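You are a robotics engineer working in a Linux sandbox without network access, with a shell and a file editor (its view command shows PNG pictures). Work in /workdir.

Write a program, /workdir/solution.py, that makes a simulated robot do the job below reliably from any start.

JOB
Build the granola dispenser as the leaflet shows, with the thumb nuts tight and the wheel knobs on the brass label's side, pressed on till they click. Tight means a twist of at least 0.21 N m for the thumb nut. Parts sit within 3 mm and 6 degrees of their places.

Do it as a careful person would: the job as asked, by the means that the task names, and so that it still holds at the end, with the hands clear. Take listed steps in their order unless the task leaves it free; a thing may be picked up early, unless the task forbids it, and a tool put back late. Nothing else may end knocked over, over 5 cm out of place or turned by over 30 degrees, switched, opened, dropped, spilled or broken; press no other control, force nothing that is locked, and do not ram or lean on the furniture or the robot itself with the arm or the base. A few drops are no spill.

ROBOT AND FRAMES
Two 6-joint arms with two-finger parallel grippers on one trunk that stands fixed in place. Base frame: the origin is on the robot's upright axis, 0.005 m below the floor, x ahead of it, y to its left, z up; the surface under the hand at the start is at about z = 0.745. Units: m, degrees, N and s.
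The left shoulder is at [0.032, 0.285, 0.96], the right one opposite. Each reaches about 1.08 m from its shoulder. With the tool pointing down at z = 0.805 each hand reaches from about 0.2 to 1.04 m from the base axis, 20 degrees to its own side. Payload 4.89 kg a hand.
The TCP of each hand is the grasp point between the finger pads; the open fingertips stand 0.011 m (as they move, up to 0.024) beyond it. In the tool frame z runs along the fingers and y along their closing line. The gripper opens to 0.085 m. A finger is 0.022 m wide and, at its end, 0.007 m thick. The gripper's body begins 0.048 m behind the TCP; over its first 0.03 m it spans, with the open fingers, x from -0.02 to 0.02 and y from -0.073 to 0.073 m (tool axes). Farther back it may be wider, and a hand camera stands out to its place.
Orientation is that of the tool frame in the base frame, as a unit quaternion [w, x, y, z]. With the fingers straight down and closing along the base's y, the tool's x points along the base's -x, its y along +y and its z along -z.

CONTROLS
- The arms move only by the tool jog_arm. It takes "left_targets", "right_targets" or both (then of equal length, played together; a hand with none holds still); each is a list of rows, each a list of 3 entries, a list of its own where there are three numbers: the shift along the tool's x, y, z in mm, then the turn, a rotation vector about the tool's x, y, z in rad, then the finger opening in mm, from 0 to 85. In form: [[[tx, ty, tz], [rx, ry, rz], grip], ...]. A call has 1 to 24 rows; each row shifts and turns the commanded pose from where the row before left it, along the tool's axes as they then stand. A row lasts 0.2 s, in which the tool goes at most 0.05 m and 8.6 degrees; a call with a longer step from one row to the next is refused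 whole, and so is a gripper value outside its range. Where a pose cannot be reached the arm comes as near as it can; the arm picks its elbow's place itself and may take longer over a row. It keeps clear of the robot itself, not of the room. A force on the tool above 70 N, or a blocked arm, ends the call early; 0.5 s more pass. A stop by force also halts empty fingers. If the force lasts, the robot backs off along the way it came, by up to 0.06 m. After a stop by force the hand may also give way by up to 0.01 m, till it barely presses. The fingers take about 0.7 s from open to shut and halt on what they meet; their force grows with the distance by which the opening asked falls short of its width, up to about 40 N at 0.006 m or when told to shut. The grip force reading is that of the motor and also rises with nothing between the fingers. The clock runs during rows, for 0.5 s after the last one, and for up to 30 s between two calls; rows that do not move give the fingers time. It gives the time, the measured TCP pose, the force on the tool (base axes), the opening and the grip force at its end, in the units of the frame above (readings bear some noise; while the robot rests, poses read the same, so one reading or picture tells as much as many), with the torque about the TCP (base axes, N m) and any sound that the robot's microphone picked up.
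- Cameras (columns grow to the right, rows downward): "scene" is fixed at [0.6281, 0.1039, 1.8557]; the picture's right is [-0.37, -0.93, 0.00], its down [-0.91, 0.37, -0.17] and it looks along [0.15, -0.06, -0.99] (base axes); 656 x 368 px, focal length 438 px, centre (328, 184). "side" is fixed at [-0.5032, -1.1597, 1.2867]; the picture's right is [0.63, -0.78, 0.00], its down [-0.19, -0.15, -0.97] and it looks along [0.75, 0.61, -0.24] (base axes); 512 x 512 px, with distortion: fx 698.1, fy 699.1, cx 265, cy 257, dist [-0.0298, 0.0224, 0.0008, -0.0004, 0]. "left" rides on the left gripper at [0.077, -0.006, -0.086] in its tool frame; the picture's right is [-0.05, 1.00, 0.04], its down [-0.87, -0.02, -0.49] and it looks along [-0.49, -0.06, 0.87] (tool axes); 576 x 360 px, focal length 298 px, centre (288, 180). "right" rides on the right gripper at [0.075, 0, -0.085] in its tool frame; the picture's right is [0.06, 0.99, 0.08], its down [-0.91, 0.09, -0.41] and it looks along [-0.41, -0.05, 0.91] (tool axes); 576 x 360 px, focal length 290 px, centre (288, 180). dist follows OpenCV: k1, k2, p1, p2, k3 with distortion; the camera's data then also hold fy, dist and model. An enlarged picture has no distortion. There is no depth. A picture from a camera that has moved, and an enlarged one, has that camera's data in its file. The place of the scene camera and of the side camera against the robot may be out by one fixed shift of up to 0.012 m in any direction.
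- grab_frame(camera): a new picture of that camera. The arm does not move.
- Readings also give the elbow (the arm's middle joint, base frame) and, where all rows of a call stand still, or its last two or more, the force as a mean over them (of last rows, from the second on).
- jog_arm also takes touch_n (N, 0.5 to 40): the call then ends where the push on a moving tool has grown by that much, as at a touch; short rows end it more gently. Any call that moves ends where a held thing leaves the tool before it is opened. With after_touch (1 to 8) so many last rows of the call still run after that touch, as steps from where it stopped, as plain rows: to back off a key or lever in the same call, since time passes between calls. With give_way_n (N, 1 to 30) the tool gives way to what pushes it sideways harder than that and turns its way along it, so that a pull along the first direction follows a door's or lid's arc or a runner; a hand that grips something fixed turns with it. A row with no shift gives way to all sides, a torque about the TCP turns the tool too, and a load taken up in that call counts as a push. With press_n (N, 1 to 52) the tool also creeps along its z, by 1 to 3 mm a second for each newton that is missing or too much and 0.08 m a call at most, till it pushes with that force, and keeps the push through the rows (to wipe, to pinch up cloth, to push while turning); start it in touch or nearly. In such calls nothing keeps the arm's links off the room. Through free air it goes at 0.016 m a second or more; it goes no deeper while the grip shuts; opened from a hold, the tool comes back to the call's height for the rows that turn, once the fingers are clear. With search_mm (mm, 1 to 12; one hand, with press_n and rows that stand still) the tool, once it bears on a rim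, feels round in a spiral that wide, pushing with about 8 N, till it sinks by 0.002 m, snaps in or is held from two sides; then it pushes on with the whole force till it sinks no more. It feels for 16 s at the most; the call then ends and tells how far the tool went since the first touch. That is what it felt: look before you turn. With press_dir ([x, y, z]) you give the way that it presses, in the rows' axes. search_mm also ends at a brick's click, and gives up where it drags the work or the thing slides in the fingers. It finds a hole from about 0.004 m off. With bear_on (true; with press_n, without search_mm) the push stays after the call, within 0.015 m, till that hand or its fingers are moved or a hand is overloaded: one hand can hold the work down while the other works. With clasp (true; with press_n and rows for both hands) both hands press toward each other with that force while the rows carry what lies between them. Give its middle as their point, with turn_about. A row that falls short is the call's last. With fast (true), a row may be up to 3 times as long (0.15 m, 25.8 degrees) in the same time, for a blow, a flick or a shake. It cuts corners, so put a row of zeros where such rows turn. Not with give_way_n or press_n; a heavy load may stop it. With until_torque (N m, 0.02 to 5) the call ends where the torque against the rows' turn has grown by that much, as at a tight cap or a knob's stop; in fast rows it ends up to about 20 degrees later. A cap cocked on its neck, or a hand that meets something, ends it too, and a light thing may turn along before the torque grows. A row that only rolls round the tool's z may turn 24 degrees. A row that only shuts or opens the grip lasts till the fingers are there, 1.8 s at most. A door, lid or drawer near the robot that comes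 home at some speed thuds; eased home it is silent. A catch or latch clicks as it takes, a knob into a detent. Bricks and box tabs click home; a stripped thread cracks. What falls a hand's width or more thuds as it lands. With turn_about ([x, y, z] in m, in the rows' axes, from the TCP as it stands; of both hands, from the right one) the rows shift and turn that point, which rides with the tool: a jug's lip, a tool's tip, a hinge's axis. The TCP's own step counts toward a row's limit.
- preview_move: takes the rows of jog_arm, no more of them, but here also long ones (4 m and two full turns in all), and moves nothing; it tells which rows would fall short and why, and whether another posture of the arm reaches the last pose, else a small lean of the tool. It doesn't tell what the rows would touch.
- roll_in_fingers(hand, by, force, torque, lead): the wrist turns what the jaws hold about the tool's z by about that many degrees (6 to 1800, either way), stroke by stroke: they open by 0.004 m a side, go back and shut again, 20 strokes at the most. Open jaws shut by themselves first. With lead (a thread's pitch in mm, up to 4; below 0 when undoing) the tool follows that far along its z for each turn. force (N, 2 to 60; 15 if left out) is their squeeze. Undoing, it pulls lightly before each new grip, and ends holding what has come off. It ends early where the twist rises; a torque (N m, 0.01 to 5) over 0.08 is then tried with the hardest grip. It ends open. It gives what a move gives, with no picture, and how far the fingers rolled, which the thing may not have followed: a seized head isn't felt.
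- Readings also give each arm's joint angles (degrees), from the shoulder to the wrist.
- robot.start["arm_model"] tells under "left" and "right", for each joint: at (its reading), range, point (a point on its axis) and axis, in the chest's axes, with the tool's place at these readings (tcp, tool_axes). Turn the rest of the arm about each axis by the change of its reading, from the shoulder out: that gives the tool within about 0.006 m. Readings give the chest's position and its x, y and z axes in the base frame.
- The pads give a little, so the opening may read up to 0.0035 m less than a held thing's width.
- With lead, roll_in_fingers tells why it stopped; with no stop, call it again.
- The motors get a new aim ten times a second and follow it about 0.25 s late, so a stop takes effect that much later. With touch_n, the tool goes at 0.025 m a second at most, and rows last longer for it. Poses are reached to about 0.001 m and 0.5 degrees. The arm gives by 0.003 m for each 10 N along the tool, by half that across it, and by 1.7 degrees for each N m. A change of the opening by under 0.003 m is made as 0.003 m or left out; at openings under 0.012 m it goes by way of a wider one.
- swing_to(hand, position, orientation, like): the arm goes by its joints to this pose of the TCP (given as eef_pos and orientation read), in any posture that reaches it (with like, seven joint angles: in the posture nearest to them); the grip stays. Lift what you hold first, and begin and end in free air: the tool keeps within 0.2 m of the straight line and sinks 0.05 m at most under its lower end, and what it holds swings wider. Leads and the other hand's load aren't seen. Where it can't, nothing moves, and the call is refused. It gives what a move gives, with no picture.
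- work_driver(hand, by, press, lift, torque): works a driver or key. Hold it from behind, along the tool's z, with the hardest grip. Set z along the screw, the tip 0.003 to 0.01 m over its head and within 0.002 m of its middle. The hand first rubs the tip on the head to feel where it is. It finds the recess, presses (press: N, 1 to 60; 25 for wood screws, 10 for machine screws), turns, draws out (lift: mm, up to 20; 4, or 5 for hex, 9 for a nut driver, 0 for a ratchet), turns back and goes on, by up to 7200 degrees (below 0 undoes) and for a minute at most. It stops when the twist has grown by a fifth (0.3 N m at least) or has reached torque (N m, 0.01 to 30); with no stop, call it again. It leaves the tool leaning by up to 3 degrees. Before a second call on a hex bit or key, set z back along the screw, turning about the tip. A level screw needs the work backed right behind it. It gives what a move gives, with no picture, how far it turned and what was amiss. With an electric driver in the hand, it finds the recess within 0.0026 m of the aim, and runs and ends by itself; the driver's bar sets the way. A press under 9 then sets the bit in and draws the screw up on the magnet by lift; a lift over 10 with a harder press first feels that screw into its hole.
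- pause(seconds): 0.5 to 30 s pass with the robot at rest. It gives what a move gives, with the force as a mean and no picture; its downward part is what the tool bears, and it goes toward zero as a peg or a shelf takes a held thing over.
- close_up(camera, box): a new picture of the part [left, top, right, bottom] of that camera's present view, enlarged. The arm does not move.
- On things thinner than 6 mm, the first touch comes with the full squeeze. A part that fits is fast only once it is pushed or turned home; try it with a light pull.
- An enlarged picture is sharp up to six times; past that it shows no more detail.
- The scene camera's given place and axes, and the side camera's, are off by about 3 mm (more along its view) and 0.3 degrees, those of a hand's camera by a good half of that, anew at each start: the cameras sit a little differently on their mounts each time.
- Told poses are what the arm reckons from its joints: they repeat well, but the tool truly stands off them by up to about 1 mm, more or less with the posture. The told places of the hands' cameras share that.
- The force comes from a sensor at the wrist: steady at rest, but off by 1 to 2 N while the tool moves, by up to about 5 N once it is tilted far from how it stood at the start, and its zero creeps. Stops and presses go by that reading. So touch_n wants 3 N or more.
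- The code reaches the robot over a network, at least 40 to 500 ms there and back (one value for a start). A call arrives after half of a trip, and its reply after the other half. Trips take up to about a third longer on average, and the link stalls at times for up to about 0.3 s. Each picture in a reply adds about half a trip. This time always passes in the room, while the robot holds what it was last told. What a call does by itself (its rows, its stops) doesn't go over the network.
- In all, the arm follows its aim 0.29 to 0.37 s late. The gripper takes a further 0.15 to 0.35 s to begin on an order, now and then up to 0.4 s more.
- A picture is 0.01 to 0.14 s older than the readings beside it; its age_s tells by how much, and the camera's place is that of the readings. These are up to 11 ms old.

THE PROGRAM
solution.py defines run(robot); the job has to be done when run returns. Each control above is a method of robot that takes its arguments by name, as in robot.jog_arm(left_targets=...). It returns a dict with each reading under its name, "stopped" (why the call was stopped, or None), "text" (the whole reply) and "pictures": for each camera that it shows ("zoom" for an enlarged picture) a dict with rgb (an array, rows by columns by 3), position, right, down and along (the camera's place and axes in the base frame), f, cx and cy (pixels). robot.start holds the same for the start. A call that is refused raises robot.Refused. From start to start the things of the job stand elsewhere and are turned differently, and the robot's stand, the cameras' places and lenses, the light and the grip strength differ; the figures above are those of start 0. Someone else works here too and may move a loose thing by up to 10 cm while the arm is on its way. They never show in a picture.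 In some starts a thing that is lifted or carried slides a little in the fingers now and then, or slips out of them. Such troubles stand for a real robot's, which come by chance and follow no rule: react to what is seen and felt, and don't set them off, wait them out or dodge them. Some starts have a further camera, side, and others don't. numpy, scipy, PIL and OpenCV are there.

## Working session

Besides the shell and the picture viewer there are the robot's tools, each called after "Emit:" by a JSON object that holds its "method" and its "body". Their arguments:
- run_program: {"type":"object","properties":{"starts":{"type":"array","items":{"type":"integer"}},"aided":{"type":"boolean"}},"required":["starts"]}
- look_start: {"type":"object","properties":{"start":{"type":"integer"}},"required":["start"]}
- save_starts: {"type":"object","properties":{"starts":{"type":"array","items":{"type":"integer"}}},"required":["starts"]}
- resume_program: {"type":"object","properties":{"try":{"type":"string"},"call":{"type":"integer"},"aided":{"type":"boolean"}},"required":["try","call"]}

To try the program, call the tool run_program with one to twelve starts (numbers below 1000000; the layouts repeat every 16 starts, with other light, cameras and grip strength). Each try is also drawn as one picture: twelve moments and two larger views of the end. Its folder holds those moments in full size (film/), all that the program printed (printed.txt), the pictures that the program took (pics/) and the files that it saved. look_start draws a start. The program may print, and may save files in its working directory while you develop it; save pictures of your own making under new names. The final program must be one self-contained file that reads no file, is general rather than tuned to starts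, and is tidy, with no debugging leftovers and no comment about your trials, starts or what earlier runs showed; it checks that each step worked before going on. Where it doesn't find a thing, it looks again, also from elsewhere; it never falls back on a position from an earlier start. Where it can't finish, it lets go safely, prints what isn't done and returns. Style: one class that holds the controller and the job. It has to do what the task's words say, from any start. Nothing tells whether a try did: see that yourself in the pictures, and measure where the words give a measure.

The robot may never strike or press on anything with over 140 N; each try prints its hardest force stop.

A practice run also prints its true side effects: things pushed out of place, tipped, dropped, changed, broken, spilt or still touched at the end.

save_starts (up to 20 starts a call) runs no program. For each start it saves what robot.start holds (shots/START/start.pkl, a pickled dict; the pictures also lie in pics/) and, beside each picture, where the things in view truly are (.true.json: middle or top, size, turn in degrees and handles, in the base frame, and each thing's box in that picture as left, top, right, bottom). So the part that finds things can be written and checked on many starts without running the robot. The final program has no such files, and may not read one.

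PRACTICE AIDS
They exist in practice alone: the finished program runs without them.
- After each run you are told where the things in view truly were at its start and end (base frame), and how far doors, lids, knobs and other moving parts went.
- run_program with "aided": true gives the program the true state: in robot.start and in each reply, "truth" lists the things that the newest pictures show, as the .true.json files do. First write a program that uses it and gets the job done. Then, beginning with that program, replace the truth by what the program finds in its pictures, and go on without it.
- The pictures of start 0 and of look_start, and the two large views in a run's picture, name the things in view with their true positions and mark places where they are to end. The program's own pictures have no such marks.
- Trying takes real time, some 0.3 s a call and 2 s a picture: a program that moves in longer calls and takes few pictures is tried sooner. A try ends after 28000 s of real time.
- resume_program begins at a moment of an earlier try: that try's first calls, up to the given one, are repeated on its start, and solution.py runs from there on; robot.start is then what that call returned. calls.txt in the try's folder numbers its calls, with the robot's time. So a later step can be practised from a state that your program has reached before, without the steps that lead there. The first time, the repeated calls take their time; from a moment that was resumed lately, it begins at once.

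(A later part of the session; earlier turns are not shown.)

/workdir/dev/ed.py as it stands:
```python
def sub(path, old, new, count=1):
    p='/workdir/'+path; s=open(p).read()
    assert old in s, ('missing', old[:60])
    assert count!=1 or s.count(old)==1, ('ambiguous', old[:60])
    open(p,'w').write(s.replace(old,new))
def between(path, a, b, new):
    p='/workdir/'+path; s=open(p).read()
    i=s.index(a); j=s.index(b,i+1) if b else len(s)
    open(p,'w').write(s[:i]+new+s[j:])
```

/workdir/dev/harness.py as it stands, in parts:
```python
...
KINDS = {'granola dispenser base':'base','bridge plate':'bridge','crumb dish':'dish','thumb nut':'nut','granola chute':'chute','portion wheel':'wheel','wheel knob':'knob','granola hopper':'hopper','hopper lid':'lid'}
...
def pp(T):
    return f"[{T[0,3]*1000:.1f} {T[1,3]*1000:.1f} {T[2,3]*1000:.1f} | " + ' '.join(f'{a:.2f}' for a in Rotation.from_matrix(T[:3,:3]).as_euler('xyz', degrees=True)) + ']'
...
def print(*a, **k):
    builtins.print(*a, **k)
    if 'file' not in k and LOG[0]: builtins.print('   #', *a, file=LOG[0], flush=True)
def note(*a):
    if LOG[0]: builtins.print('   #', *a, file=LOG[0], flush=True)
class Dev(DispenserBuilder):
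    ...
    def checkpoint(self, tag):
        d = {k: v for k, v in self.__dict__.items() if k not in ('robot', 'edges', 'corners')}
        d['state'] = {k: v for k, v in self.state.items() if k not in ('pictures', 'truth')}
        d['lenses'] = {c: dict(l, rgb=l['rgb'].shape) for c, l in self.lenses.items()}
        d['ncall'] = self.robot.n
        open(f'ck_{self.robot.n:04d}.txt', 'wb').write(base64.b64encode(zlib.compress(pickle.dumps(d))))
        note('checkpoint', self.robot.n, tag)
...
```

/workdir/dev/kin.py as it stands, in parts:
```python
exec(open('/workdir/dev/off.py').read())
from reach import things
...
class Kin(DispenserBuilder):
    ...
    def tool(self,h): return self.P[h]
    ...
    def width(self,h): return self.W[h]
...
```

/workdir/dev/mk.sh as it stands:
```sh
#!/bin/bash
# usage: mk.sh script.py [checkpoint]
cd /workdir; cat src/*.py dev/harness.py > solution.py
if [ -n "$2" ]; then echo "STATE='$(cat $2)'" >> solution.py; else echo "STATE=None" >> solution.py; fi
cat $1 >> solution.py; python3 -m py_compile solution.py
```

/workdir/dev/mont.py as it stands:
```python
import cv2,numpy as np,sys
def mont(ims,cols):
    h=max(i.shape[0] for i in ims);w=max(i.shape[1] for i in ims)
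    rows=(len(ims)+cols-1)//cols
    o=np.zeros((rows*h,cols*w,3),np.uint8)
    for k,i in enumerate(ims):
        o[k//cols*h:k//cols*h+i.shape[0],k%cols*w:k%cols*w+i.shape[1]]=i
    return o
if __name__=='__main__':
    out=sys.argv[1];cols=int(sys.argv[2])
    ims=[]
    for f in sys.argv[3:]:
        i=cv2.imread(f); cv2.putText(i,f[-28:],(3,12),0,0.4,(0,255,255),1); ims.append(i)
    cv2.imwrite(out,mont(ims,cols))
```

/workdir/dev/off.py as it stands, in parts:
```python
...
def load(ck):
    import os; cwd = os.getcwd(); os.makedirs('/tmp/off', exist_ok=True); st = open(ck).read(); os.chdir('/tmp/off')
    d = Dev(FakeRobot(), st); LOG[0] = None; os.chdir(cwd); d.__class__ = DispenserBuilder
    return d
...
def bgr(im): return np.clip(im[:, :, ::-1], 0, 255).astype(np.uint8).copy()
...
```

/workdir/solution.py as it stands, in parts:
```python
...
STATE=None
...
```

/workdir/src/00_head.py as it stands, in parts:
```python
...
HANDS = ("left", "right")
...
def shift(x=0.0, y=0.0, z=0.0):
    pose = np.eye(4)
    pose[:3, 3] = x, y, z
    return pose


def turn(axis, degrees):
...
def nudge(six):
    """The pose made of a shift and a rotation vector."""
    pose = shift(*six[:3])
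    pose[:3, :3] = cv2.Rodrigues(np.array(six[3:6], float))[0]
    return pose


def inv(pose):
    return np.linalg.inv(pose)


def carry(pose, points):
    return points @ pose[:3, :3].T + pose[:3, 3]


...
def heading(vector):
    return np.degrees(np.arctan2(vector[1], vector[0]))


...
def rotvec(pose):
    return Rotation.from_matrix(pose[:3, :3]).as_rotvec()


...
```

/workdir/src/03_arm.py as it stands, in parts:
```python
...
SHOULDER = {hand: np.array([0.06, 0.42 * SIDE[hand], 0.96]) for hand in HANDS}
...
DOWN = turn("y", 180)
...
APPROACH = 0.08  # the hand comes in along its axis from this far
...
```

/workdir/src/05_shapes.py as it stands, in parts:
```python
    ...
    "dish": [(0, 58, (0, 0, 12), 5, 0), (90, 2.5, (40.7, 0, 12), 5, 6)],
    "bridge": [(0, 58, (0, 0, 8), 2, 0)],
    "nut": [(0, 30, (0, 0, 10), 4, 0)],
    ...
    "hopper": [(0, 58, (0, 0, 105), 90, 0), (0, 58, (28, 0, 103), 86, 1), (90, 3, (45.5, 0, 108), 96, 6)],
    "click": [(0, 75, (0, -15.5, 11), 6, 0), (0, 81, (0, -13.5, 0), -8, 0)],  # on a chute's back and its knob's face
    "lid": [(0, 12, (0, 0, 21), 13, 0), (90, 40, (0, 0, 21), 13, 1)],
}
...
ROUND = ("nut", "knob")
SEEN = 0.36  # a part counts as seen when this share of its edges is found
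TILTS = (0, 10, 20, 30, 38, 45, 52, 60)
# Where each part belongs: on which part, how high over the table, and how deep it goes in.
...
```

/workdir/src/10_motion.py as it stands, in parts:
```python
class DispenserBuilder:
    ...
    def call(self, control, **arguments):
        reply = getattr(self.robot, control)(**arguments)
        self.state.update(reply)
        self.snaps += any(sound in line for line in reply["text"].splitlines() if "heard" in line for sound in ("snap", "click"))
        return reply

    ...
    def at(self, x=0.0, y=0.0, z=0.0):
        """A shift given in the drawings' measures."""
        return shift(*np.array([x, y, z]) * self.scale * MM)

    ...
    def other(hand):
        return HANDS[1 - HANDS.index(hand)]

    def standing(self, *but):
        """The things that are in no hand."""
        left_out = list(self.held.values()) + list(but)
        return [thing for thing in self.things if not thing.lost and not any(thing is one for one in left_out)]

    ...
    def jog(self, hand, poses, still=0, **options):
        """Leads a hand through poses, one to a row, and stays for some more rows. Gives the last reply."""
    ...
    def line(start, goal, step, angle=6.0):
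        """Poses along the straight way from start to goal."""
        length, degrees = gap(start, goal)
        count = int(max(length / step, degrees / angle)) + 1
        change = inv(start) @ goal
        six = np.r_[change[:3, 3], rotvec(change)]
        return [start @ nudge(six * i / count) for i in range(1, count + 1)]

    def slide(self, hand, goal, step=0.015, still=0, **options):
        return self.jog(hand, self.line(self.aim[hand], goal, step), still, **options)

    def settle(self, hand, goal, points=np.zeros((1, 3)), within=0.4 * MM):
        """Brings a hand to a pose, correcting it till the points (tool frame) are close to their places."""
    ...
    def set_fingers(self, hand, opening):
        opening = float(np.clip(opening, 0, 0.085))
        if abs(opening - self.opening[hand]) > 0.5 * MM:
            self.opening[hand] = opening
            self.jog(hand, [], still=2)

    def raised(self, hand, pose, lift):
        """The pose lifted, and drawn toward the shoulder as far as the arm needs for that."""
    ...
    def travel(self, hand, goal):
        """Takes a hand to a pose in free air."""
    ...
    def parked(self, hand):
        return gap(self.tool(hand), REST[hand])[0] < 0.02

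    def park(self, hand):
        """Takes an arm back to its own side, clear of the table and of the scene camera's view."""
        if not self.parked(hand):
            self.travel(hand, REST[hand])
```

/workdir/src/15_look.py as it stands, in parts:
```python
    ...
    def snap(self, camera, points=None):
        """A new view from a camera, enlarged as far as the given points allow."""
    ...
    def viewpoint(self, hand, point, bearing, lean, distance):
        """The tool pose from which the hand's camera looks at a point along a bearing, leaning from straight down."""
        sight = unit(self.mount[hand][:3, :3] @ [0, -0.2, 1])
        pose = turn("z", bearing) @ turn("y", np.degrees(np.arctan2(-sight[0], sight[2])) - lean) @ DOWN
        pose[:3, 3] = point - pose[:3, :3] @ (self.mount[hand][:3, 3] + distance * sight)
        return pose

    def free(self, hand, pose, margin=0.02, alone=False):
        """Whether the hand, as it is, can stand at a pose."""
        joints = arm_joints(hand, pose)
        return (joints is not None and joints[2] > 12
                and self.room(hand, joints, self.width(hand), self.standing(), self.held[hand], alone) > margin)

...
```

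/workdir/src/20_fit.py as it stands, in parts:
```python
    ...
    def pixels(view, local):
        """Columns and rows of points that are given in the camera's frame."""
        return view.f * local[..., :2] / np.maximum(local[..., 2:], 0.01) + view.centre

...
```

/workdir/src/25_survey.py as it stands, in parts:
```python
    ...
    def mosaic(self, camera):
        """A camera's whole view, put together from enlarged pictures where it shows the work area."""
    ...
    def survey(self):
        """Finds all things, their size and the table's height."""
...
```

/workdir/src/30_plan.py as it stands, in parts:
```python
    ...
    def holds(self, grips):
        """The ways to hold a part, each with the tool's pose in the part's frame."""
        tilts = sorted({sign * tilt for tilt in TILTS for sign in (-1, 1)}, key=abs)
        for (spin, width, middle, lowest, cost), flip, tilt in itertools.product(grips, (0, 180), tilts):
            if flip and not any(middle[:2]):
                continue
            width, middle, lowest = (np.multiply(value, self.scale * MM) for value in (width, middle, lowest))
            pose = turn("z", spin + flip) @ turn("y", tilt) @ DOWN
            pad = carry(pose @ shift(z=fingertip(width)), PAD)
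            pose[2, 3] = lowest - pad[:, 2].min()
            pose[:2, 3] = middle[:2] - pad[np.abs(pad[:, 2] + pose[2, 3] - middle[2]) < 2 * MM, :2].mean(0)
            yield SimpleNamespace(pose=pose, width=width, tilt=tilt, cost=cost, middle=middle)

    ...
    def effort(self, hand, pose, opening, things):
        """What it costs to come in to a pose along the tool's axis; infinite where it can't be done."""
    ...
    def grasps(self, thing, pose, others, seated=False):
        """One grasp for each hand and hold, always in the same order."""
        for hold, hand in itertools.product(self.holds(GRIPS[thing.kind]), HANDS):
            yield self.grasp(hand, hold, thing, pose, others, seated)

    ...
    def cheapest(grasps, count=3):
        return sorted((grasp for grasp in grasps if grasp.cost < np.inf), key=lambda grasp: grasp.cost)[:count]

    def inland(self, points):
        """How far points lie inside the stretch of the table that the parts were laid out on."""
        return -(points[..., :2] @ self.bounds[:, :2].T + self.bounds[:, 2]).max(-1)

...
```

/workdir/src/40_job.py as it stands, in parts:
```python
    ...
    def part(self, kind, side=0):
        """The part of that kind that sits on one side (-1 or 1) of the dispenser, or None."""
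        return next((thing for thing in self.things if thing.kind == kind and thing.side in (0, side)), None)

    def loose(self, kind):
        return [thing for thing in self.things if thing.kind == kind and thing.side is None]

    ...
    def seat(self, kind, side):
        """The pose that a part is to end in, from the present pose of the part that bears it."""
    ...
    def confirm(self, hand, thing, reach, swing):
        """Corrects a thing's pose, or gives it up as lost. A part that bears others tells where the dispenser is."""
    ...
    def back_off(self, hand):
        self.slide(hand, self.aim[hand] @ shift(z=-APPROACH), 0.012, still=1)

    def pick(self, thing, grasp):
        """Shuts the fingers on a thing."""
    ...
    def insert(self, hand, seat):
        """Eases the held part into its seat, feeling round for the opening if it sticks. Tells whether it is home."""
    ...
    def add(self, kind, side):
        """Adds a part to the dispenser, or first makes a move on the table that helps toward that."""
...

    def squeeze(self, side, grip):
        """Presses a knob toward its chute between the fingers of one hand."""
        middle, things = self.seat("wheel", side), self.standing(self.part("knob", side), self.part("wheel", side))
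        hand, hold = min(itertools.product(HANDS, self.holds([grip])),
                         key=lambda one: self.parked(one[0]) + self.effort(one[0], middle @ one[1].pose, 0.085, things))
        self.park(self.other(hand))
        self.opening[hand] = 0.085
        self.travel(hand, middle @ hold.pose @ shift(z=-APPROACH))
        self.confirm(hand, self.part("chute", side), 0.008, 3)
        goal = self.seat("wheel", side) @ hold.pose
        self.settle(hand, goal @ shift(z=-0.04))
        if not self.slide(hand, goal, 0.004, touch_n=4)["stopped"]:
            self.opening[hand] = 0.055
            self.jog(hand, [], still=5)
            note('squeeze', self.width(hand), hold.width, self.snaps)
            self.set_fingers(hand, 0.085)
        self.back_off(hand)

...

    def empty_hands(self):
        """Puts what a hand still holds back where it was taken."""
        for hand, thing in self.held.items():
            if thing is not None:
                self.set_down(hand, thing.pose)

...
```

```bash
cd /workdir && cp -r src src_v2 && python3 - <<'E'
import sys; sys.path.insert(0,'dev')
from ed import *
between('src/40_job.py','    def squeeze(self, side, grip):','    def empty_hands','''    def squeeze(self, side):
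        """Presses a knob on between the fingers of one hand: one on its face, the other on the axle's far end."""
        knob = self.part("knob", side)
        things = self.standing(knob, self.part("wheel", side))

        def astride(tilt, aside=0.0, back=0.0):
            return self.seat("wheel", side) @ self.at(y=aside - 13.5) @ turn("y", tilt) @ DOWN @ shift(z=-0.006 - back)

        hand, tilt = min(itertools.product(HANDS, TILTS),
                         key=lambda one: self.parked(one[0]) + self.effort(one[0], astride(one[1]), 0.085, things))
        self.park(self.other(hand))
        self.opening[hand] = 0.085
        self.travel(hand, astride(tilt, -4, APPROACH))
        self.confirm(hand, self.part("chute", side), 0.008, 3)
        self.settle(hand, astride(tilt, -4, 0.045))
        # The open fingers barely span both, so they pass the knob's rim first and then feel their way past the axle.
        blocked = self.slide(hand, astride(tilt, -4, 0.012), 0.004, touch_n=4)["stopped"]
        for aside in () if blocked else (0, 1, -1, 2):
            self.slide(hand, astride(tilt, aside, 0.012), 0.002)
            self.settle(hand, astride(tilt, aside, 0.012))
            if not self.slide(hand, astride(tilt, aside), 0.003, touch_n=4)["stopped"]:
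                self.opening[hand] = 0.055
                self.jog(hand, [], still=5)
                note('squeeze', self.width(hand), 0.081 * self.scale, self.snaps, aside)
                if self.width(hand) < 0.075 * self.scale:
                    knob.side, knob.lost, knob.fallen = None, True, True
                self.set_fingers(hand, 0.085)
                break
        self.slide(hand, self.aim[hand] @ shift(z=-0.012), 0.004)
        self.slide(hand, astride(tilt, -2, 0.016), 0.002)
        self.back_off(hand)

    def fit_knob(self, kind, side):
        """Adds a knob and squeezes it till it clicks."""
        if self.part(kind, side) is None:
            self.snaps = 0
        if self.add(kind, side) and not self.snaps:
            self.squeeze(side)
        return self.snaps > 0 and self.part(kind, side) is not None

''')
sub('src/05_shapes.py','''    "click": [(0, 75, (0, -15.5, 11), 6, 0), (0, 81, (0, -13.5, 0), -8, 0)],  # on a chute's back and its knob's face\n''','')
sub('src/05_shapes.py','TILTS = (0, 10, 20, 30, 38, 45, 52, 60)','TILTS = (0, *(sign * tilt for tilt in (10, 20, 30, 38, 45, 52, 60) for sign in (-1, 1)))')
sub('src/30_plan.py','''        tilts = sorted({sign * tilt for tilt in TILTS for sign in (-1, 1)}, key=abs)\n''','')
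sub('src/30_plan.py','(0, 180), tilts)','(0, 180), TILTS)')
sub('src/05_shapes.py','''"bridge": [(0, 58, (0, 0, 8), 2, 0)],''','''"bridge": [(0, 58, (x, 0, 8), 2, x / 15) for x in (0, 25, 50)],''')
E
cat > dev/drop.py <<'E'
import random
class Drop(Dev):
    def store(self, v):
        d = {k: x for k, x in v.__dict__.items() if k not in ('levels',)}
        d['image'] = cv2.imencode('.png', np.clip(v.image, 0, 255).round().astype(np.uint8))[1]
        return d
    def go(self):
        rng = random.Random(int(abs(self.tool('left')[0, 3]) * 1e5))
        self.survey()
        wild = rng.random() < 0.6
        note('wild', wild)
        S = {'before': self.store(self.mosaic('scene'))}
        self.checkpoint('survey')
        order = [t for t in self.things if t.kind in ('lid', 'dish', 'nut', 'knob', 'wheel')] + [self.loose('chute')[0], self.loose('hopper')[0]]
        drops = []
        for t in order:
            try:
                gs = self.cheapest(self.grasps(t, t.pose, self.standing(t)), 6)
                if not gs: continue
                g = rng.choice(gs); hand = g.hand
                self.pick(t, g)
                here = t.pose[:3, 3].copy()
                for _ in range(300):
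                    if rng.random() < 0.17: p = carry(self.part('base').pose, np.array([rng.uniform(-.15, .15), rng.uniform(-.08, .08), 0]))
                    else: p = here + [rng.uniform(-.08, .03), rng.uniform(-.04, .04), 0]
                    p[2] = self.table + rng.uniform(0.1, 0.28 if t.kind in ('lid', 'knob', 'hopper') else 0.2)
                    a = rng.uniform(50, 115) if wild and _ < 200 else rng.uniform(0, 60 if t.kind == 'knob' else 12)
                    goal = shift(*p) @ nudge([0, 0, 0, *rotvec(self.tool(hand))]) @ turn('y', a * rng.choice((-1, 1)))
                    if self.inland(p) > 0.03 and self.free(hand, goal) and self.free(hand, shift(-0.04) @ goal): break
                self.travel(hand, goal)
                self.held[hand] = None; t.lost = True; t.pose = self.tool(hand) @ t.in_hand
                self.opening[hand] = min(0.085, self.width(hand) + 0.02)
                self.jog(hand, self.line(goal, shift(-0.04) @ goal, 0.015), still=2)
                drops.append((self.things.index(t), t.pose, a))
                note('DROP', t.kind, round(a), pp(t.pose))
                self.slide(hand, self.raised(hand, self.aim[hand], 0.05))
            except (RuntimeError, self.robot.Refused) as e:
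                note('trouble', e)
                if self.held[hand] is not None:
                    self.held[hand] = None; self.set_fingers(hand, 0.085)
        for h in HANDS: self.park(h)
        S['after'] = self.store(self.mosaic('scene'))
        S['truth'] = truth = self.call('grab_frame', camera='scene')['truth']
        S['drops'] = drops; S['looks'] = []
        self.checkpoint('dropped')
        for T in sorted(truth, key=lambda T: T['centre'][1]):
            k = KINDS.get(T['name'])
            c = np.array(T['centre'])
            if k is None or k in ('base', 'bridge') or (k in ('chute', 'hopper') and T['tilt'] < 5): continue
            if abs(T['tilt'] - 90 * (k == 'wheel')) < 2 and T['foot_top_z'][0] < self.table + 0.003 and k not in ROUND and rng.random() < 0.7: continue
            hand = HANDS[int(c[1] < 0)]; self.park(self.other(hand)); out = heading(c - SHOULDER[hand]); vs = []
            for aside, lean in ((-60, 35), (0, 10), (60, 35)):
                tries = (self.viewpoint(hand, c, out + aside * part, lean + more, 0.26 + back) for part in (1, 0.7, 0.5) for more in (0, 10, 20, 30) for back in (0, 0.05))
                pose = next((p for p in tries if self.free(hand, p, 0.03)), None)
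                if pose is None: continue
                try: self.travel(hand, pose)
                except RuntimeError as e: note(e); continue
                r = np.ptp(self.corners[k], axis=0).max() / 2 + 0.025
                vs.append(self.store(self.snap(hand, c + r * np.concatenate([np.eye(3), -np.eye(3)]))))
            S['looks'].append((T, vs))
        pickle.dump(S, open('drop.pkl', 'wb'))
        print(' '.join(f"{KINDS.get(T['name'])}:{T['tilt']}/{(T['foot_top_z'][0]-self.table)*1000:.0f}" for T in truth), 'wild', wild)
def run(robot):
    Drop(robot, STATE).go()
E
dev/mk.sh dev/drop.py
```

```text
(no output)
```

Emit:
{"method": "run_program", "body": {"starts": [0,1,2,3,4,5], "aided": true}}

```text
start 0: the program crashed; ended at 119 s after 78 calls; force stops 0; side effects: none; picture: runs/025_start0/film.png
truly, at the start (base frame, m): granola dispenser base middle [0.87, -0.111, 0.795], turned 166.0 degrees; bridge plate middle [0.654, -0.132, 0.75], turned -108.0 degrees; crumb dish middle [0.775, 0.147, 0.753], turned -113.0 degrees; granola chute middle [1.089, 0.275, 0.781], turned 21.0 degrees; portion wheel middle [0.838, 0.241, 0.763], turned -118.0 degrees; granola hopper middle [1.011, 0.121, 0.8], turned 37.0 degrees; hopper lid middle [0.801, -0.488, 0.758], turned -43.0 degrees; crumb dish middle [0.753, -0.276, 0.753], turned -79.0 degrees; granola chute middle [0.573, -0.447, 0.781], turned -141.0 degrees; portion wheel middle [0.871, 0.126, 0.763], turned 168.0 degrees; granola hopper middle [0.671, -0.525, 0.8], turned 70.0 degrees; hopper lid middle [1.001, -0.276, 0.758], turned 178.0 degrees; thumb nut middle [0.912, 0.335, 0.752], turned -67.0 degrees; wheel knob middle [0.775, 0.23, 0.756], turned 77.0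 degrees; thumb nut middle [0.571, -0.356, 0.752], turned -83.0 degrees; wheel knob middle [0.9, -0.498, 0.756], turned 172.0 degrees
truly, at the end (base frame, m): granola dispenser base middle [0.87, -0.111, 0.795], turned 166.0 degrees; bridge plate middle [0.654, -0.132, 0.75], turned -108.0 degrees; crumb dish middle [0.775, 0.147, 0.753], turned -113.0 degrees; granola chute middle [1.089, 0.275, 0.781], turned 21.0 degrees; portion wheel middle [0.838, 0.241, 0.763], turned -118.0 degrees; granola hopper middle [1.011, 0.121, 0.8], turned 37.0 degrees; hopper lid middle [0.743, -0.553, 0.758], turned -34.0 degrees; crumb dish middle [0.753, -0.276, 0.753], turned -79.0 degrees; granola chute middle [0.573, -0.447, 0.781], turned -141.0 degrees; portion wheel middle [0.871, 0.126, 0.763], turned 168.0 degrees; granola hopper middle [0.671, -0.525, 0.8], turned 70.0 degrees; hopper lid middle [0.668, -0.139, 0.767], turned 144.0 degrees; thumb nut middle [0.912, 0.335, 0.752], turned -67.0 degrees; wheel knob middle [0.775, 0.23, 0.756], turned 77.0 degrees; thumb nut middle [0.571, -0.356, 0.752], turned -83.0 degrees; wheel knob middle [0.9, -0.498, 0.756], turned 172.0 degrees
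Traceback (most recent call last):
  File "solution.py", line 1660, in run
    Drop(robot, STATE).go()
    ~~~~~~~~~~~~~~~~~~~~~^^
  File "solution.py", line 1630, in go
    drops.append((self.things.index(t), t.pose, a))
                  ~~~~~~~~~~~~~~~~~^^^
ValueError: The truth value of an array with more than one element is ambiguous. Use a.any() or a.all()

start 1: the program crashed; ended at 140 s after 76 calls; force stops 0; side effects: none; picture: runs/025_start1/film.png
truly, at the start (base frame, m): granola dispenser base middle [0.883, -0.054, 0.793], turned -105.0 degrees; bridge plate middle [0.74, -0.011, 0.746], turned 73.0 degrees; crumb dish middle [0.903, 0.182, 0.749], turned 18.0 degrees; granola chute middle [0.961, 0.373, 0.778], turned 135.0 degrees; portion wheel middle [0.775, 0.384, 0.76], turned -125.0 degrees; granola hopper middle [0.97, 0.277, 0.799], turned 101.0 degrees; hopper lid middle [0.747, 0.476, 0.754], turned -83.0 degrees; crumb dish middle [0.651, -0.442, 0.749], turned -64.0 degrees; granola chute middle [0.904, -0.311, 0.778], turned 43.0 degrees; portion wheel middle [0.741, -0.352, 0.76], turned -100.0 degrees; granola hopper middle [1.063, -0.117, 0.799], turned 60.0 degrees; hopper lid middle [0.797, -0.458, 0.754], turned 103.0 degrees; thumb nut middle [0.935, 0.444, 0.748], turned -5.0 degrees; wheel knob middle [0.743, 0.166, 0.753], turned -108.0 degrees; thumb nut middle [0.801, -0.289, 0.748], turned 1.0 degrees; wheel knob middle [0.698, -0.301, 0.753], turned -33.0 degrees
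truly, at the end (base frame, m): granola dispenser base middle [0.883, -0.054, 0.793], turned -105.0 degrees; bridge plate middle [0.74, -0.011, 0.746], turned 73.0 degrees; crumb dish middle [0.903, 0.182, 0.749], turned 18.0 degrees; granola chute middle [0.961, 0.373, 0.778], turned 135.0 degrees; portion wheel middle [0.776, 0.378, 0.76], turned -102.0 degrees; granola hopper middle [0.97, 0.277, 0.799], turned 101.0 degrees; hopper lid middle [0.76, 0.449, 0.754], turned -126.0 degrees; crumb dish middle [0.651, -0.442, 0.749], turned -64.0 degrees; granola chute middle [0.904, -0.311, 0.778], turned 43.0 degrees; portion wheel middle [0.741, -0.352, 0.76], turned -100.0 degrees; granola hopper middle [1.063, -0.117, 0.799], turned 60.0 degrees; hopper lid middle [0.895, -0.392, 0.754], turned 135.0 degrees; thumb nut middle [0.935, 0.444, 0.748], turned -5.0 degrees; wheel knob middle [0.743, 0.166, 0.753], turned -108.0 degrees; thumb nut middle [0.801, -0.289, 0.748], turned 1.0 degrees; wheel knob middle [0.698, -0.301, 0.753], turned -33.0 degrees
Traceback (most recent call last):
  File "solution.py", line 1660, in run
    Drop(robot, STATE).go()
    ~~~~~~~~~~~~~~~~~~~~~^^
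  File "solution.py", line 1630, in go
    drops.append((self.things.index(t), t.pose, a))
                  ~~~~~~~~~~~~~~~~~^^^
ValueError: The truth value of an array with more than one element is ambiguous. Use a.any() or a.all()

start 2: the program crashed; ended at 154 s after 82 calls; force stops 0; side effects: none; picture: runs/025_start2/film.png
truly, at the start (base frame, m): granola dispenser base middle [0.904, 0.167, 0.795], turned 76.0 degrees; bridge plate middle [0.667, 0.039, 0.748], turned -62.0 degrees; crumb dish middle [0.615, 0.279, 0.751], turned 0.0 degrees; granola chute middle [0.849, 0.526, 0.78], turned 75.0 degrees; portion wheel middle [0.724, 0.598, 0.762], turned -152.0 degrees; granola hopper middle [0.586, 0.504, 0.8], turned 112.0 degrees; hopper lid middle [0.993, -0.147, 0.756], turned 4.0 degrees; crumb dish middle [0.807, -0.031, 0.751], turned 106.0 degrees; granola chute middle [0.717, -0.327, 0.78], turned -118.0 degrees; portion wheel middle [0.751, -0.173, 0.762], turned -95.0 degrees; granola hopper middle [0.891, -0.336, 0.8], turned 109.0 degrees; hopper lid middle [0.708, 0.465, 0.756], turned -1.0 degrees; thumb nut middle [0.914, -0.048, 0.751], turned 29.0 degrees; wheel knob middle [0.663, 0.403, 0.755], turned 154.0 degrees; thumb nut middle [0.679, -0.25, 0.751], turned 20.0 degrees; wheel knob middle [0.743, 0.14, 0.755], turned 38.0 degrees
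truly, at the end (base frame, m): granola dispenser base middle [0.904, 0.167, 0.795], turned 76.0 degrees; bridge plate middle [0.667, 0.039, 0.748], turned -62.0 degrees; crumb dish middle [0.615, 0.279, 0.751], turned 0.0 degrees; granola chute middle [0.849, 0.526, 0.78], turned 75.0 degrees; portion wheel middle [0.724, 0.598, 0.762], turned -152.0 degrees; granola hopper middle [0.586, 0.504, 0.8], turned 112.0 degrees; hopper lid middle [1.035, -0.155, 0.756], turned -127.0 degrees; crumb dish middle [0.807, -0.031, 0.751], turned 106.0 degrees; granola chute middle [0.717, -0.327, 0.78], turned -118.0 degrees; portion wheel middle [0.751, -0.173, 0.762], turned -95.0 degrees; granola hopper middle [0.891, -0.336, 0.8], turned 109.0 degrees; hopper lid middle [0.706, 0.423, 0.756], turned -33.0 degrees; thumb nut middle [0.914, -0.048, 0.751], turned 29.0 degrees; wheel knob middle [0.653, 0.379, 0.755], turned 169.0 degrees; thumb nut middle [0.679, -0.25, 0.751], turned 20.0 degrees; wheel knob middle [0.743, 0.14, 0.755], turned 38.0 degrees
Traceback (most recent call last):
  File "solution.py", line 1660, in run
    Drop(robot, STATE).go()
    ~~~~~~~~~~~~~~~~~~~~~^^
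  File "solution.py", line 1630, in go
    drops.append((self.things.index(t), t.pose, a))
                  ~~~~~~~~~~~~~~~~~^^^
ValueError: The truth value of an array with more than one element is ambiguous. Use a.any() or a.all()

start 3: the program crashed; ended at 168 s after 84 calls; force stops 0; side effects: none; picture: runs/025_start3/film.png
truly, at the start (base frame, m): granola dispenser base middle [0.941, -0.336, 0.786], turned 0.0 degrees; bridge plate middle [0.721, -0.189, 0.738], turned -100.0 degrees; crumb dish middle [0.742, 0.03, 0.741], turned -24.0 degrees; granola chute middle [0.964, -0.19, 0.771], turned -5.0 degrees; portion wheel middle [0.917, 0.089, 0.752], turned -128.0 degrees; granola hopper middle [0.919, -0.087, 0.792], turned -159.0 degrees; hopper lid middle [0.907, 0.225, 0.747], turned -25.0 degrees; crumb dish middle [0.635, -0.518, 0.741], turned -147.0 degrees; granola chute middle [0.586, -0.637, 0.771], turned 87.0 degrees; portion wheel middle [0.72, -0.617, 0.752], turned -72.0 degrees; granola hopper middle [0.935, -0.629, 0.792], turned -68.0 degrees; hopper lid middle [0.785, -0.508, 0.747], turned 18.0 degrees; thumb nut middle [0.818, 0.024, 0.741], turned -55.0 degrees; wheel knob middle [0.727, -0.675, 0.745], turned -124.0 degrees; thumb nut middle [0.934, -0.762, 0.741], turned 49.0 degrees; wheel knob middle [0.825, -0.058, 0.745], turned -71.0 degrees
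truly, at the end (base frame, m): granola dispenser base middle [0.941, -0.336, 0.786], turned 0.0 degrees; bridge plate middle [0.721, -0.189, 0.738], turned -100.0 degrees; crumb dish middle [0.742, 0.03, 0.741], turned -24.0 degrees; granola chute middle [0.964, -0.19, 0.771], turned -5.0 degrees; portion wheel middle [0.917, 0.089, 0.752], turned -128.0 degrees; granola hopper middle [0.919, -0.087, 0.792], turned -159.0 degrees; hopper lid middle [0.795, 0.128, 0.747], turned -34.0 degrees; crumb dish middle [0.635, -0.518, 0.741], turned -147.0 degrees; granola chute middle [0.586, -0.637, 0.771], turned 87.0 degrees; portion wheel middle [0.714, -0.631, 0.752], turned 73.0 degrees; granola hopper middle [0.935, -0.629, 0.792], turned -68.0 degrees; hopper lid middle [0.789, -0.572, 0.747], turned -21.0 degrees; thumb nut middle [0.818, 0.024, 0.741], turned -55.0 degrees; wheel knob middle [0.727, -0.675, 0.745], turned -124.0 degrees; thumb nut middle [0.934, -0.762, 0.741], turned 49.0 degrees; wheel knob middle [0.825, -0.058, 0.745], turned -71.0 degrees
Traceback (most recent call last):
  File "solution.py", line 1660, in run
    Drop(robot, STATE).go()
    ~~~~~~~~~~~~~~~~~~~~~^^
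  File "solution.py", line 1630, in go
    drops.append((self.things.index(t), t.pose, a))
                  ~~~~~~~~~~~~~~~~~^^^
ValueError: The truth value of an array with more than one element is ambiguous. Use a.any() or a.all()

start 4: the program crashed; ended at 147 s after 79 calls; force stops 0; side effects: none; picture: runs/025_start4/film.png
truly, at the start (base frame, m): granola dispenser base middle [0.849, -0.152, 0.787], turned -91.0 degrees; bridge plate middle [0.701, -0.1, 0.741], turned -98.0 degrees; crumb dish middle [0.75, 0.097, 0.744], turned -6.0 degrees; granola chute middle [0.999, 0.194, 0.773], turned -7.0 degrees; portion wheel middle [0.77, 0.21, 0.754], turned -98.0 degrees; granola hopper middle [1.033, -0.188, 0.793], turned -5.0 degrees; hopper lid middle [0.868, 0.098, 0.749], turned -29.0 degrees; crumb dish middle [0.689, -0.353, 0.744], turned -54.0 degrees; granola chute middle [0.926, -0.536, 0.773], turned -177.0 degrees; portion wheel middle [0.803, -0.468, 0.754], turned -73.0 degrees; granola hopper middle [0.945, -0.36, 0.793], turned 145.0 degrees; hopper lid middle [0.785, -0.369, 0.749], turned -105.0 degrees; thumb nut middle [0.686, 0.168, 0.743], turned -135.0 degrees; wheel knob middle [0.616, -0.395, 0.747], turned -108.0 degrees; thumb nut middle [0.89, 0.265, 0.743], turned 155.0 degrees; wheel knob middle [0.754, -0.521, 0.747], turned -159.0 degrees
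truly, at the end (base frame, m): granola dispenser base middle [0.849, -0.152, 0.787], turned -91.0 degrees; bridge plate middle [0.701, -0.1, 0.741], turned -98.0 degrees; crumb dish middle [0.75, 0.097, 0.744], turned -6.0 degrees; granola chute middle [0.999, 0.194, 0.773], turned -7.0 degrees; portion wheel middle [0.77, 0.21, 0.754], turned -98.0 degrees; granola hopper middle [1.033, -0.188, 0.793], turned -5.0 degrees; hopper lid middle [0.843, 0.065, 0.749], turned -36.0 degrees; crumb dish middle [0.689, -0.353, 0.744], turned -54.0 degrees; granola chute middle [0.926, -0.536, 0.773], turned -177.0 degrees; portion wheel middle [0.815, -0.499, 0.754], turned -138.0 degrees; granola hopper middle [0.945, -0.36, 0.793], turned 145.0 degrees; hopper lid middle [0.794, -0.373, 0.749], turned -100.0 degrees; thumb nut middle [0.686, 0.168, 0.743], turned -135.0 degrees; wheel knob middle [0.616, -0.395, 0.747], turned -108.0 degrees; thumb nut middle [0.89, 0.265, 0.743], turned 155.0 degrees; wheel knob middle [0.754, -0.521, 0.747], turned -159.0 degrees
Traceback (most recent call last):
  File "solution.py", line 1660, in run
    Drop(robot, STATE).go()
    ~~~~~~~~~~~~~~~~~~~~~^^
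  File "solution.py", line 1630, in go
    drops.append((self.things.index(t), t.pose, a))
                  ~~~~~~~~~~~~~~~~~^^^
ValueError: The truth value of an array with more than one element is ambiguous. Use a.any() or a.all()

start 5: the program crashed; ended at 166 s after 78 calls; force stops 0; side effects: none; picture: runs/025_start5/film.png
truly, at the start (base frame, m): granola dispenser base middle [0.84, 0.025, 0.786], turned -64.0 degrees; bridge plate middle [0.667, 0.006, 0.738], turned -84.0 degrees; crumb dish middle [0.776, 0.292, 0.741], turned -3.0 degrees; granola chute middle [0.684, 0.207, 0.77], turned 75.0 degrees; portion wheel middle [0.7, 0.529, 0.752], turned 131.0 degrees; granola hopper middle [0.909, 0.28, 0.791], turned 122.0 degrees; hopper lid middle [0.652, 0.372, 0.746], turned 131.0 degrees; crumb dish middle [0.98, -0.229, 0.741], turned 97.0 degrees; granola chute middle [1.036, -0.351, 0.77], turned 160.0 degrees; portion wheel middle [0.813, -0.305, 0.752], turned -85.0 degrees; granola hopper middle [0.982, 0.064, 0.791], turned 49.0 degrees; hopper lid middle [0.802, -0.22, 0.746], turned -75.0 degrees; thumb nut middle [0.586, 0.292, 0.74], turned 110.0 degrees; wheel knob middle [0.659, -0.298, 0.745], turned -88.0 degrees; thumb nut middle [0.583, 0.226, 0.74], turned -51.0 degrees; wheel knob middle [0.739, -0.424, 0.745], turned 169.0 degrees
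truly, at the end (base frame, m): granola dispenser base middle [0.84, 0.025, 0.786], turned -64.0 degrees; bridge plate middle [0.667, 0.006, 0.738], turned -84.0 degrees; crumb dish middle [0.776, 0.292, 0.741], turned -3.0 degrees; granola chute middle [0.684, 0.207, 0.77], turned 75.0 degrees; portion wheel middle [0.7, 0.529, 0.752], turned 131.0 degrees; granola hopper middle [0.909, 0.28, 0.791], turned 122.0 degrees; hopper lid middle [0.617, 0.336, 0.746], turned 133.0 degrees; crumb dish middle [0.98, -0.229, 0.741], turned 97.0 degrees; granola chute middle [1.036, -0.351, 0.77], turned 160.0 degrees; portion wheel middle [0.813, -0.305, 0.752], turned -85.0 degrees; granola hopper middle [0.982, 0.064, 0.791], turned 49.0 degrees; hopper lid middle [0.745, -0.203, 0.746], turned -73.0 degrees; thumb nut middle [0.586, 0.292, 0.74], turned 110.0 degrees; wheel knob middle [0.659, -0.298, 0.745], turned -88.0 degrees; thumb nut middle [0.583, 0.226, 0.74], turned -51.0 degrees; wheel knob middle [0.739, -0.424, 0.745], turned 169.0 degrees
Traceback (most recent call last):
  File "solution.py", line 1660, in run
    Drop(robot, STATE).go()
    ~~~~~~~~~~~~~~~~~~~~~^^
  File "solution.py", line 1630, in go
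    drops.append((self.things.index(t), t.pose, a))
                  ~~~~~~~~~~~~~~~~~^^^
ValueError: The truth value of an array with more than one element is ambiguous. Use a.any() or a.all()
```

```bash
cd /workdir && grep -h "DROP\|wild" runs/025_*/log.txt | cut -c1-90; rm -rf runs/025_*; sed -i 's/self.things.index(t)/[x is t for x in self.things].index(True)/; s/rng.uniform(50, 115) if wild/rng.uniform(75, 150) - _ \/ 8 if wild/; s/wild = rng.random() < 0.6/wild = rng.random() < 0.75/' dev/drop.py && dev/mk.sh dev/drop.py
```

```text
   # wild True
   # DROP lid 56 [718.2 -132.6 969.4 | 0.04 56.48 -2.04]
   # wild False
   # DROP lid 5 [767.6 455.4 950.2 | 4.88 0.05 -82.89]
   # wild True
   # DROP lid 112 [703.3 458.7 962.1 | -111.54 -0.34 -1.64]
   # wild True
   # DROP lid 69 [776.0 -563.5 956.0 | 69.26 0.05 -162.47]
   # wild False
   # DROP lid 3 [817.3 -400.8 838.1 | -2.74 0.14 -104.84]
   # wild False
   # DROP lid 8 [744.3 -205.5 819.0 | -8.56 0.03 -75.57]
```

Emit:
{"method": "run_program", "body": {"starts": [0,1,2,4,5], "aided": true}}

```text
start 0: the program ran to its end; ended at 380 s after 201 calls; force stops 0; side effects: gd wheel0 on the floor; gd hopper1 on the floor; picture: runs/026_start0/film.png
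truly, at the start (base frame, m): granola dispenser base middle [0.87, -0.111, 0.795], turned 166.0 degrees; bridge plate middle [0.654, -0.132, 0.75], turned -108.0 degrees; crumb dish middle [0.775, 0.147, 0.753], turned -113.0 degrees; granola chute middle [1.089, 0.275, 0.781], turned 21.0 degrees; portion wheel middle [0.838, 0.241, 0.763], turned -118.0 degrees; granola hopper middle [1.011, 0.121, 0.8], turned 37.0 degrees; hopper lid middle [0.801, -0.488, 0.758], turned -43.0 degrees; crumb dish middle [0.753, -0.276, 0.753], turned -79.0 degrees; granola chute middle [0.573, -0.447, 0.781], turned -141.0 degrees; portion wheel middle [0.871, 0.126, 0.763], turned 168.0 degrees; granola hopper middle [0.671, -0.525, 0.8], turned 70.0 degrees; hopper lid middle [1.001, -0.276, 0.758], turned 178.0 degrees; thumb nut middle [0.912, 0.335, 0.752], turned -67.0 degrees; wheel knob middle [0.775, 0.23, 0.756], turned 77.0 degrees; thumb nut middle [0.571, -0.356, 0.752], turned -83.0 degrees; wheel knob middle [0.9, -0.498, 0.756], turned 172.0 degrees
truly, at the end (base frame, m): 
 wild True

start 1: the program ran to its end; ended at 406 s after 193 calls; force stops 0; side effects: gd nut0 on the floor; gd wheel1 on the floor; gd dish0 was dropped, not set down; gd nut1 was dropped, not set down; gd nut0 was dropped, not set down; picture: runs/026_start1/film.png
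truly, at the start (base frame, m): granola dispenser base middle [0.883, -0.054, 0.793], turned -105.0 degrees; bridge plate middle [0.74, -0.011, 0.746], turned 73.0 degrees; crumb dish middle [0.903, 0.182, 0.749], turned 18.0 degrees; granola chute middle [0.961, 0.373, 0.778], turned 135.0 degrees; portion wheel middle [0.775, 0.384, 0.76], turned -125.0 degrees; granola hopper middle [0.97, 0.277, 0.799], turned 101.0 degrees; hopper lid middle [0.747, 0.476, 0.754], turned -83.0 degrees; crumb dish middle [0.651, -0.442, 0.749], turned -64.0 degrees; granola chute middle [0.904, -0.311, 0.778], turned 43.0 degrees; portion wheel middle [0.741, -0.352, 0.76], turned -100.0 degrees; granola hopper middle [1.063, -0.117, 0.799], turned 60.0 degrees; hopper lid middle [0.797, -0.458, 0.754], turned 103.0 degrees; thumb nut middle [0.935, 0.444, 0.748], turned -5.0 degrees; wheel knob middle [0.743, 0.166, 0.753], turned -108.0 degrees; thumb nut middle [0.801, -0.289, 0.748], turned 1.0 degrees; wheel knob middle [0.698, -0.301, 0.753], turned -33.0 degrees
truly, at the end (base frame, m): 
 wild True

start 2: the program ran to its end; ended at 542 s after 247 calls; force stops 0; side effects: gd hopper0 on the floor; picture: runs/026_start2/film.png
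truly, at the start (base frame, m): granola dispenser base middle [0.904, 0.167, 0.795], turned 76.0 degrees; bridge plate middle [0.667, 0.039, 0.748], turned -62.0 degrees; crumb dish middle [0.615, 0.279, 0.751], turned 0.0 degrees; granola chute middle [0.849, 0.526, 0.78], turned 75.0 degrees; portion wheel middle [0.724, 0.598, 0.762], turned -152.0 degrees; granola hopper middle [0.586, 0.504, 0.8], turned 112.0 degrees; hopper lid middle [0.993, -0.147, 0.756], turned 4.0 degrees; crumb dish middle [0.807, -0.031, 0.751], turned 106.0 degrees; granola chute middle [0.717, -0.327, 0.78], turned -118.0 degrees; portion wheel middle [0.751, -0.173, 0.762], turned -95.0 degrees; granola hopper middle [0.891, -0.336, 0.8], turned 109.0 degrees; hopper lid middle [0.708, 0.465, 0.756], turned -1.0 degrees; thumb nut middle [0.914, -0.048, 0.751], turned 29.0 degrees; wheel knob middle [0.663, 0.403, 0.755], turned 154.0 degrees; thumb nut middle [0.679, -0.25, 0.751], turned 20.0 degrees; wheel knob middle [0.743, 0.14, 0.755], turned 38.0 degrees
truly, at the end (base frame, m): granola dispenser base middle [0.904, 0.167, 0.795], turned 76.0 degrees; bridge plate middle [0.667, 0.039, 0.748], turned -62.0 degrees; crumb dish middle [0.662, 0.299, 0.751], turned 0.0 degrees; granola chute middle [0.849, 0.526, 0.78], turned 75.0 degrees; portion wheel middle [0.848, 0.145, 0.778], turned -87.0 degrees; granola hopper middle [0.093, 0.978, 0.031], turned -170.0 degrees; hopper lid middle [0.969, -0.115, 0.756], turned 6.0 degrees; crumb dish middle [0.848, -0.028, 0.751], turned 15.0 degrees; granola chute middle [0.93, 0.046, 0.797], turned -91.0 degrees; portion wheel middle [0.751, 0.238, 0.762], turned 144.0 degrees; granola hopper middle [0.891, -0.336, 0.8], turned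 109.0 degrees; hopper lid middle [0.797, 0.165, 0.765], turned 162.0 degrees; thumb nut middle [1.14, -0.063, 0.758], turned -95.0 degrees; wheel knob middle [0.631, 0.42, 0.755], turned 170.0 degrees; thumb nut middle [0.811, 0.252, 0.757], turned 162.0 degrees; wheel knob middle [0.783, 0.262, 0.755], turned 145.0 degrees
base:0/-0 bridge:0/-0 dish:0/-0 chute:0/-0 wheel:100/3 hopper:90/-740 lid:0/-0 dish:180/-0 chute:174/15 wheel:90/-8 hopper:0/-0 lid:12/-1 nut:90/-0 knob:0/-0 nut:90/-3 knob:180/-0 wild True

start 4: the program ran to its end; ended at 553 s after 253 calls; force stops 0; side effects: gd wheel0 on the floor; picture: runs/026_start4/film.png
truly, at the start (base frame, m): granola dispenser base middle [0.849, -0.152, 0.787], turned -91.0 degrees; bridge plate middle [0.701, -0.1, 0.741], turned -98.0 degrees; crumb dish middle [0.75, 0.097, 0.744], turned -6.0 degrees; granola chute middle [0.999, 0.194, 0.773], turned -7.0 degrees; portion wheel middle [0.77, 0.21, 0.754], turned -98.0 degrees; granola hopper middle [1.033, -0.188, 0.793], turned -5.0 degrees; hopper lid middle [0.868, 0.098, 0.749], turned -29.0 degrees; crumb dish middle [0.689, -0.353, 0.744], turned -54.0 degrees; granola chute middle [0.926, -0.536, 0.773], turned -177.0 degrees; portion wheel middle [0.803, -0.468, 0.754], turned -73.0 degrees; granola hopper middle [0.945, -0.36, 0.793], turned 145.0 degrees; hopper lid middle [0.785, -0.369, 0.749], turned -105.0 degrees; thumb nut middle [0.686, 0.168, 0.743], turned -135.0 degrees; wheel knob middle [0.616, -0.395, 0.747], turned -108.0 degrees; thumb nut middle [0.89, 0.265, 0.743], turned 155.0 degrees; wheel knob middle [0.754, -0.521, 0.747], turned -159.0 degrees
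truly, at the end (base frame, m): granola dispenser base middle [0.849, -0.152, 0.787], turned -91.0 degrees; bridge plate middle [0.701, -0.1, 0.741], turned -98.0 degrees; crumb dish middle [0.725, 0.069, 0.748], turned 5.0 degrees; granola chute middle [0.748, -0.211, 0.771], turned -4.0 degrees; portion wheel middle [-0.101, -0.381, 0.014], turned -76.0 degrees; granola hopper middle [1.033, -0.188, 0.793], turned -5.0 degrees; hopper lid middle [0.833, 0.062, 0.749], turned -27.0 degrees; crumb dish middle [0.712, -0.355, 0.744], turned -54.0 degrees; granola chute middle [0.926, -0.536, 0.773], turned -177.0 degrees; portion wheel middle [0.811, -0.494, 0.754], turned -152.0 degrees; granola hopper middle [1.103, -0.43, 0.764], turned 52.0 degrees; hopper lid middle [0.794, -0.38, 0.749], turned -97.0 degrees; thumb nut middle [0.724, -0.209, 0.747], turned -143.0 degrees; wheel knob middle [0.625, -0.48, 0.747], turned -111.0 degrees; thumb nut middle [0.941, 0.199, 0.743], turned 170.0 degrees; wheel knob middle [0.972, -0.21, 0.747], turned -75.0 degrees
base:0/-0 bridge:0/-0 dish:10/-0 chute:52/-8 wheel:90/-740 hopper:0/-0 lid:0/-0 dish:0/-0 chute:0/-0 wheel:90/-9 hopper:90/-0 lid:0/-0 nut:39/-7 knob:180/-0 nut:0/-0 knob:180/-0 wild False

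start 5: the program ran to its end; ended at 549 s after 235 calls; force stops 0; side effects: gd wheel0 on the floor; picture: runs/026_start5/film.png
truly, at the start (base frame, m): granola dispenser base middle [0.84, 0.025, 0.786], turned -64.0 degrees; bridge plate middle [0.667, 0.006, 0.738], turned -84.0 degrees; crumb dish middle [0.776, 0.292, 0.741], turned -3.0 degrees; granola chute middle [0.684, 0.207, 0.77], turned 75.0 degrees; portion wheel middle [0.7, 0.529, 0.752], turned 131.0 degrees; granola hopper middle [0.909, 0.28, 0.791], turned 122.0 degrees; hopper lid middle [0.652, 0.372, 0.746], turned 131.0 degrees; crumb dish middle [0.98, -0.229, 0.741], turned 97.0 degrees; granola chute middle [1.036, -0.351, 0.77], turned 160.0 degrees; portion wheel middle [0.813, -0.305, 0.752], turned -85.0 degrees; granola hopper middle [0.982, 0.064, 0.791], turned 49.0 degrees; hopper lid middle [0.802, -0.22, 0.746], turned -75.0 degrees; thumb nut middle [0.586, 0.292, 0.74], turned 110.0 degrees; wheel knob middle [0.659, -0.298, 0.745], turned -88.0 degrees; thumb nut middle [0.583, 0.226, 0.74], turned -51.0 degrees; wheel knob middle [0.739, -0.424, 0.745], turned 169.0 degrees
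truly, at the end (base frame, m): granola dispenser base middle [0.84, 0.025, 0.786], turned -64.0 degrees; bridge plate middle [0.667, 0.006, 0.738], turned -84.0 degrees; crumb dish middle [0.72, 0.274, 0.741], turned -14.0 degrees; granola chute middle [0.684, 0.207, 0.77], turned 75.0 degrees; portion wheel middle [0.479, 1.118, 0.012], turned 68.0 degrees; granola hopper middle [0.909, 0.28, 0.791], turned 122.0 degrees; hopper lid middle [0.618, 0.338, 0.746], turned 116.0 degrees; crumb dish middle [0.992, -0.2, 0.741], turned 100.0 degrees; granola chute middle [0.861, -0.049, 0.774], turned -148.0 degrees; portion wheel middle [0.668, -0.303, 0.752], turned -99.0 degrees; granola hopper middle [1.022, -0.061, 0.762], turned 25.0 degrees; hopper lid middle [0.721, -0.203, 0.746], turned -92.0 degrees; thumb nut middle [0.563, 0.233, 0.74], turned -178.0 degrees; wheel knob middle [0.678, -0.355, 0.745], turned -88.0 degrees; thumb nut middle [0.827, 0.045, 0.756], turned -97.0 degrees; wheel knob middle [0.843, -0.44, 0.748], turned -145.0 degrees
base:0/0 bridge:0/0 dish:0/0 chute:0/0 wheel:90/-748 hopper:0/0 lid:0/0 dish:0/0 chute:90/20 wheel:90/-8 hopper:90/0 lid:0/0 nut:180/0 knob:0/0 nut:0/16 knob:60/-11 wild False
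```

```bash
cd /workdir && cat >> dev/off.py <<'E'
def unpack(v): return SimpleNamespace(**dict(v, levels={}, image=cv2.imdecode(v['image'], 1).astype(np.float32)))
def drop(run):
    S = pickle.load(open(run + '/drop.pkl', 'rb')); d = load(sorted(glob.glob(run + '/ck*'))[-1])
    return d, S
E
python3 - <<'E'
exec(open('/workdir/dev/off.py').read())
rows=[]
for r in ('2','4','5'):
    d,S=drop('runs/026_start'+r); A=unpack(S['after'])
    for T,vs in S['looks']:
        if not vs or (T['tilt']==0 and T['foot_top_z'][0]<d.table+.003): continue
        u=d.pixels(A,carry(inv(A.pose),np.array(T['centre']))).astype(int); h=int(max(T['size'])*1100+20)
        ims=[cv2.resize(bgr(cv2.getRectSubPix(A.image.astype(np.uint8),(2*h,2*h),tuple(map(float,u)))),(150,150))]+[cv2.resize(bgr(unpack(v).image)[:,78:498],(175,150),interpolation=cv2.INTER_AREA) for v in vs]+[np.zeros((150,175,3),np.uint8)]*(3-len(vs))
        im=np.hstack(ims); cv2.putText(im,f"{r} {KINDS[T['name']]} {T['tilt']}",(2,12),0,0.45,(0,255,255),1); rows.append(im)
rows+=[rows[0]*0]*(len(rows)%2)
cv2.imwrite('/tmp/drops.png',np.vstack([np.hstack(rows[i:i+2]) for i in range(0,len(rows),2)]))
E
```

```text
(no output)
```

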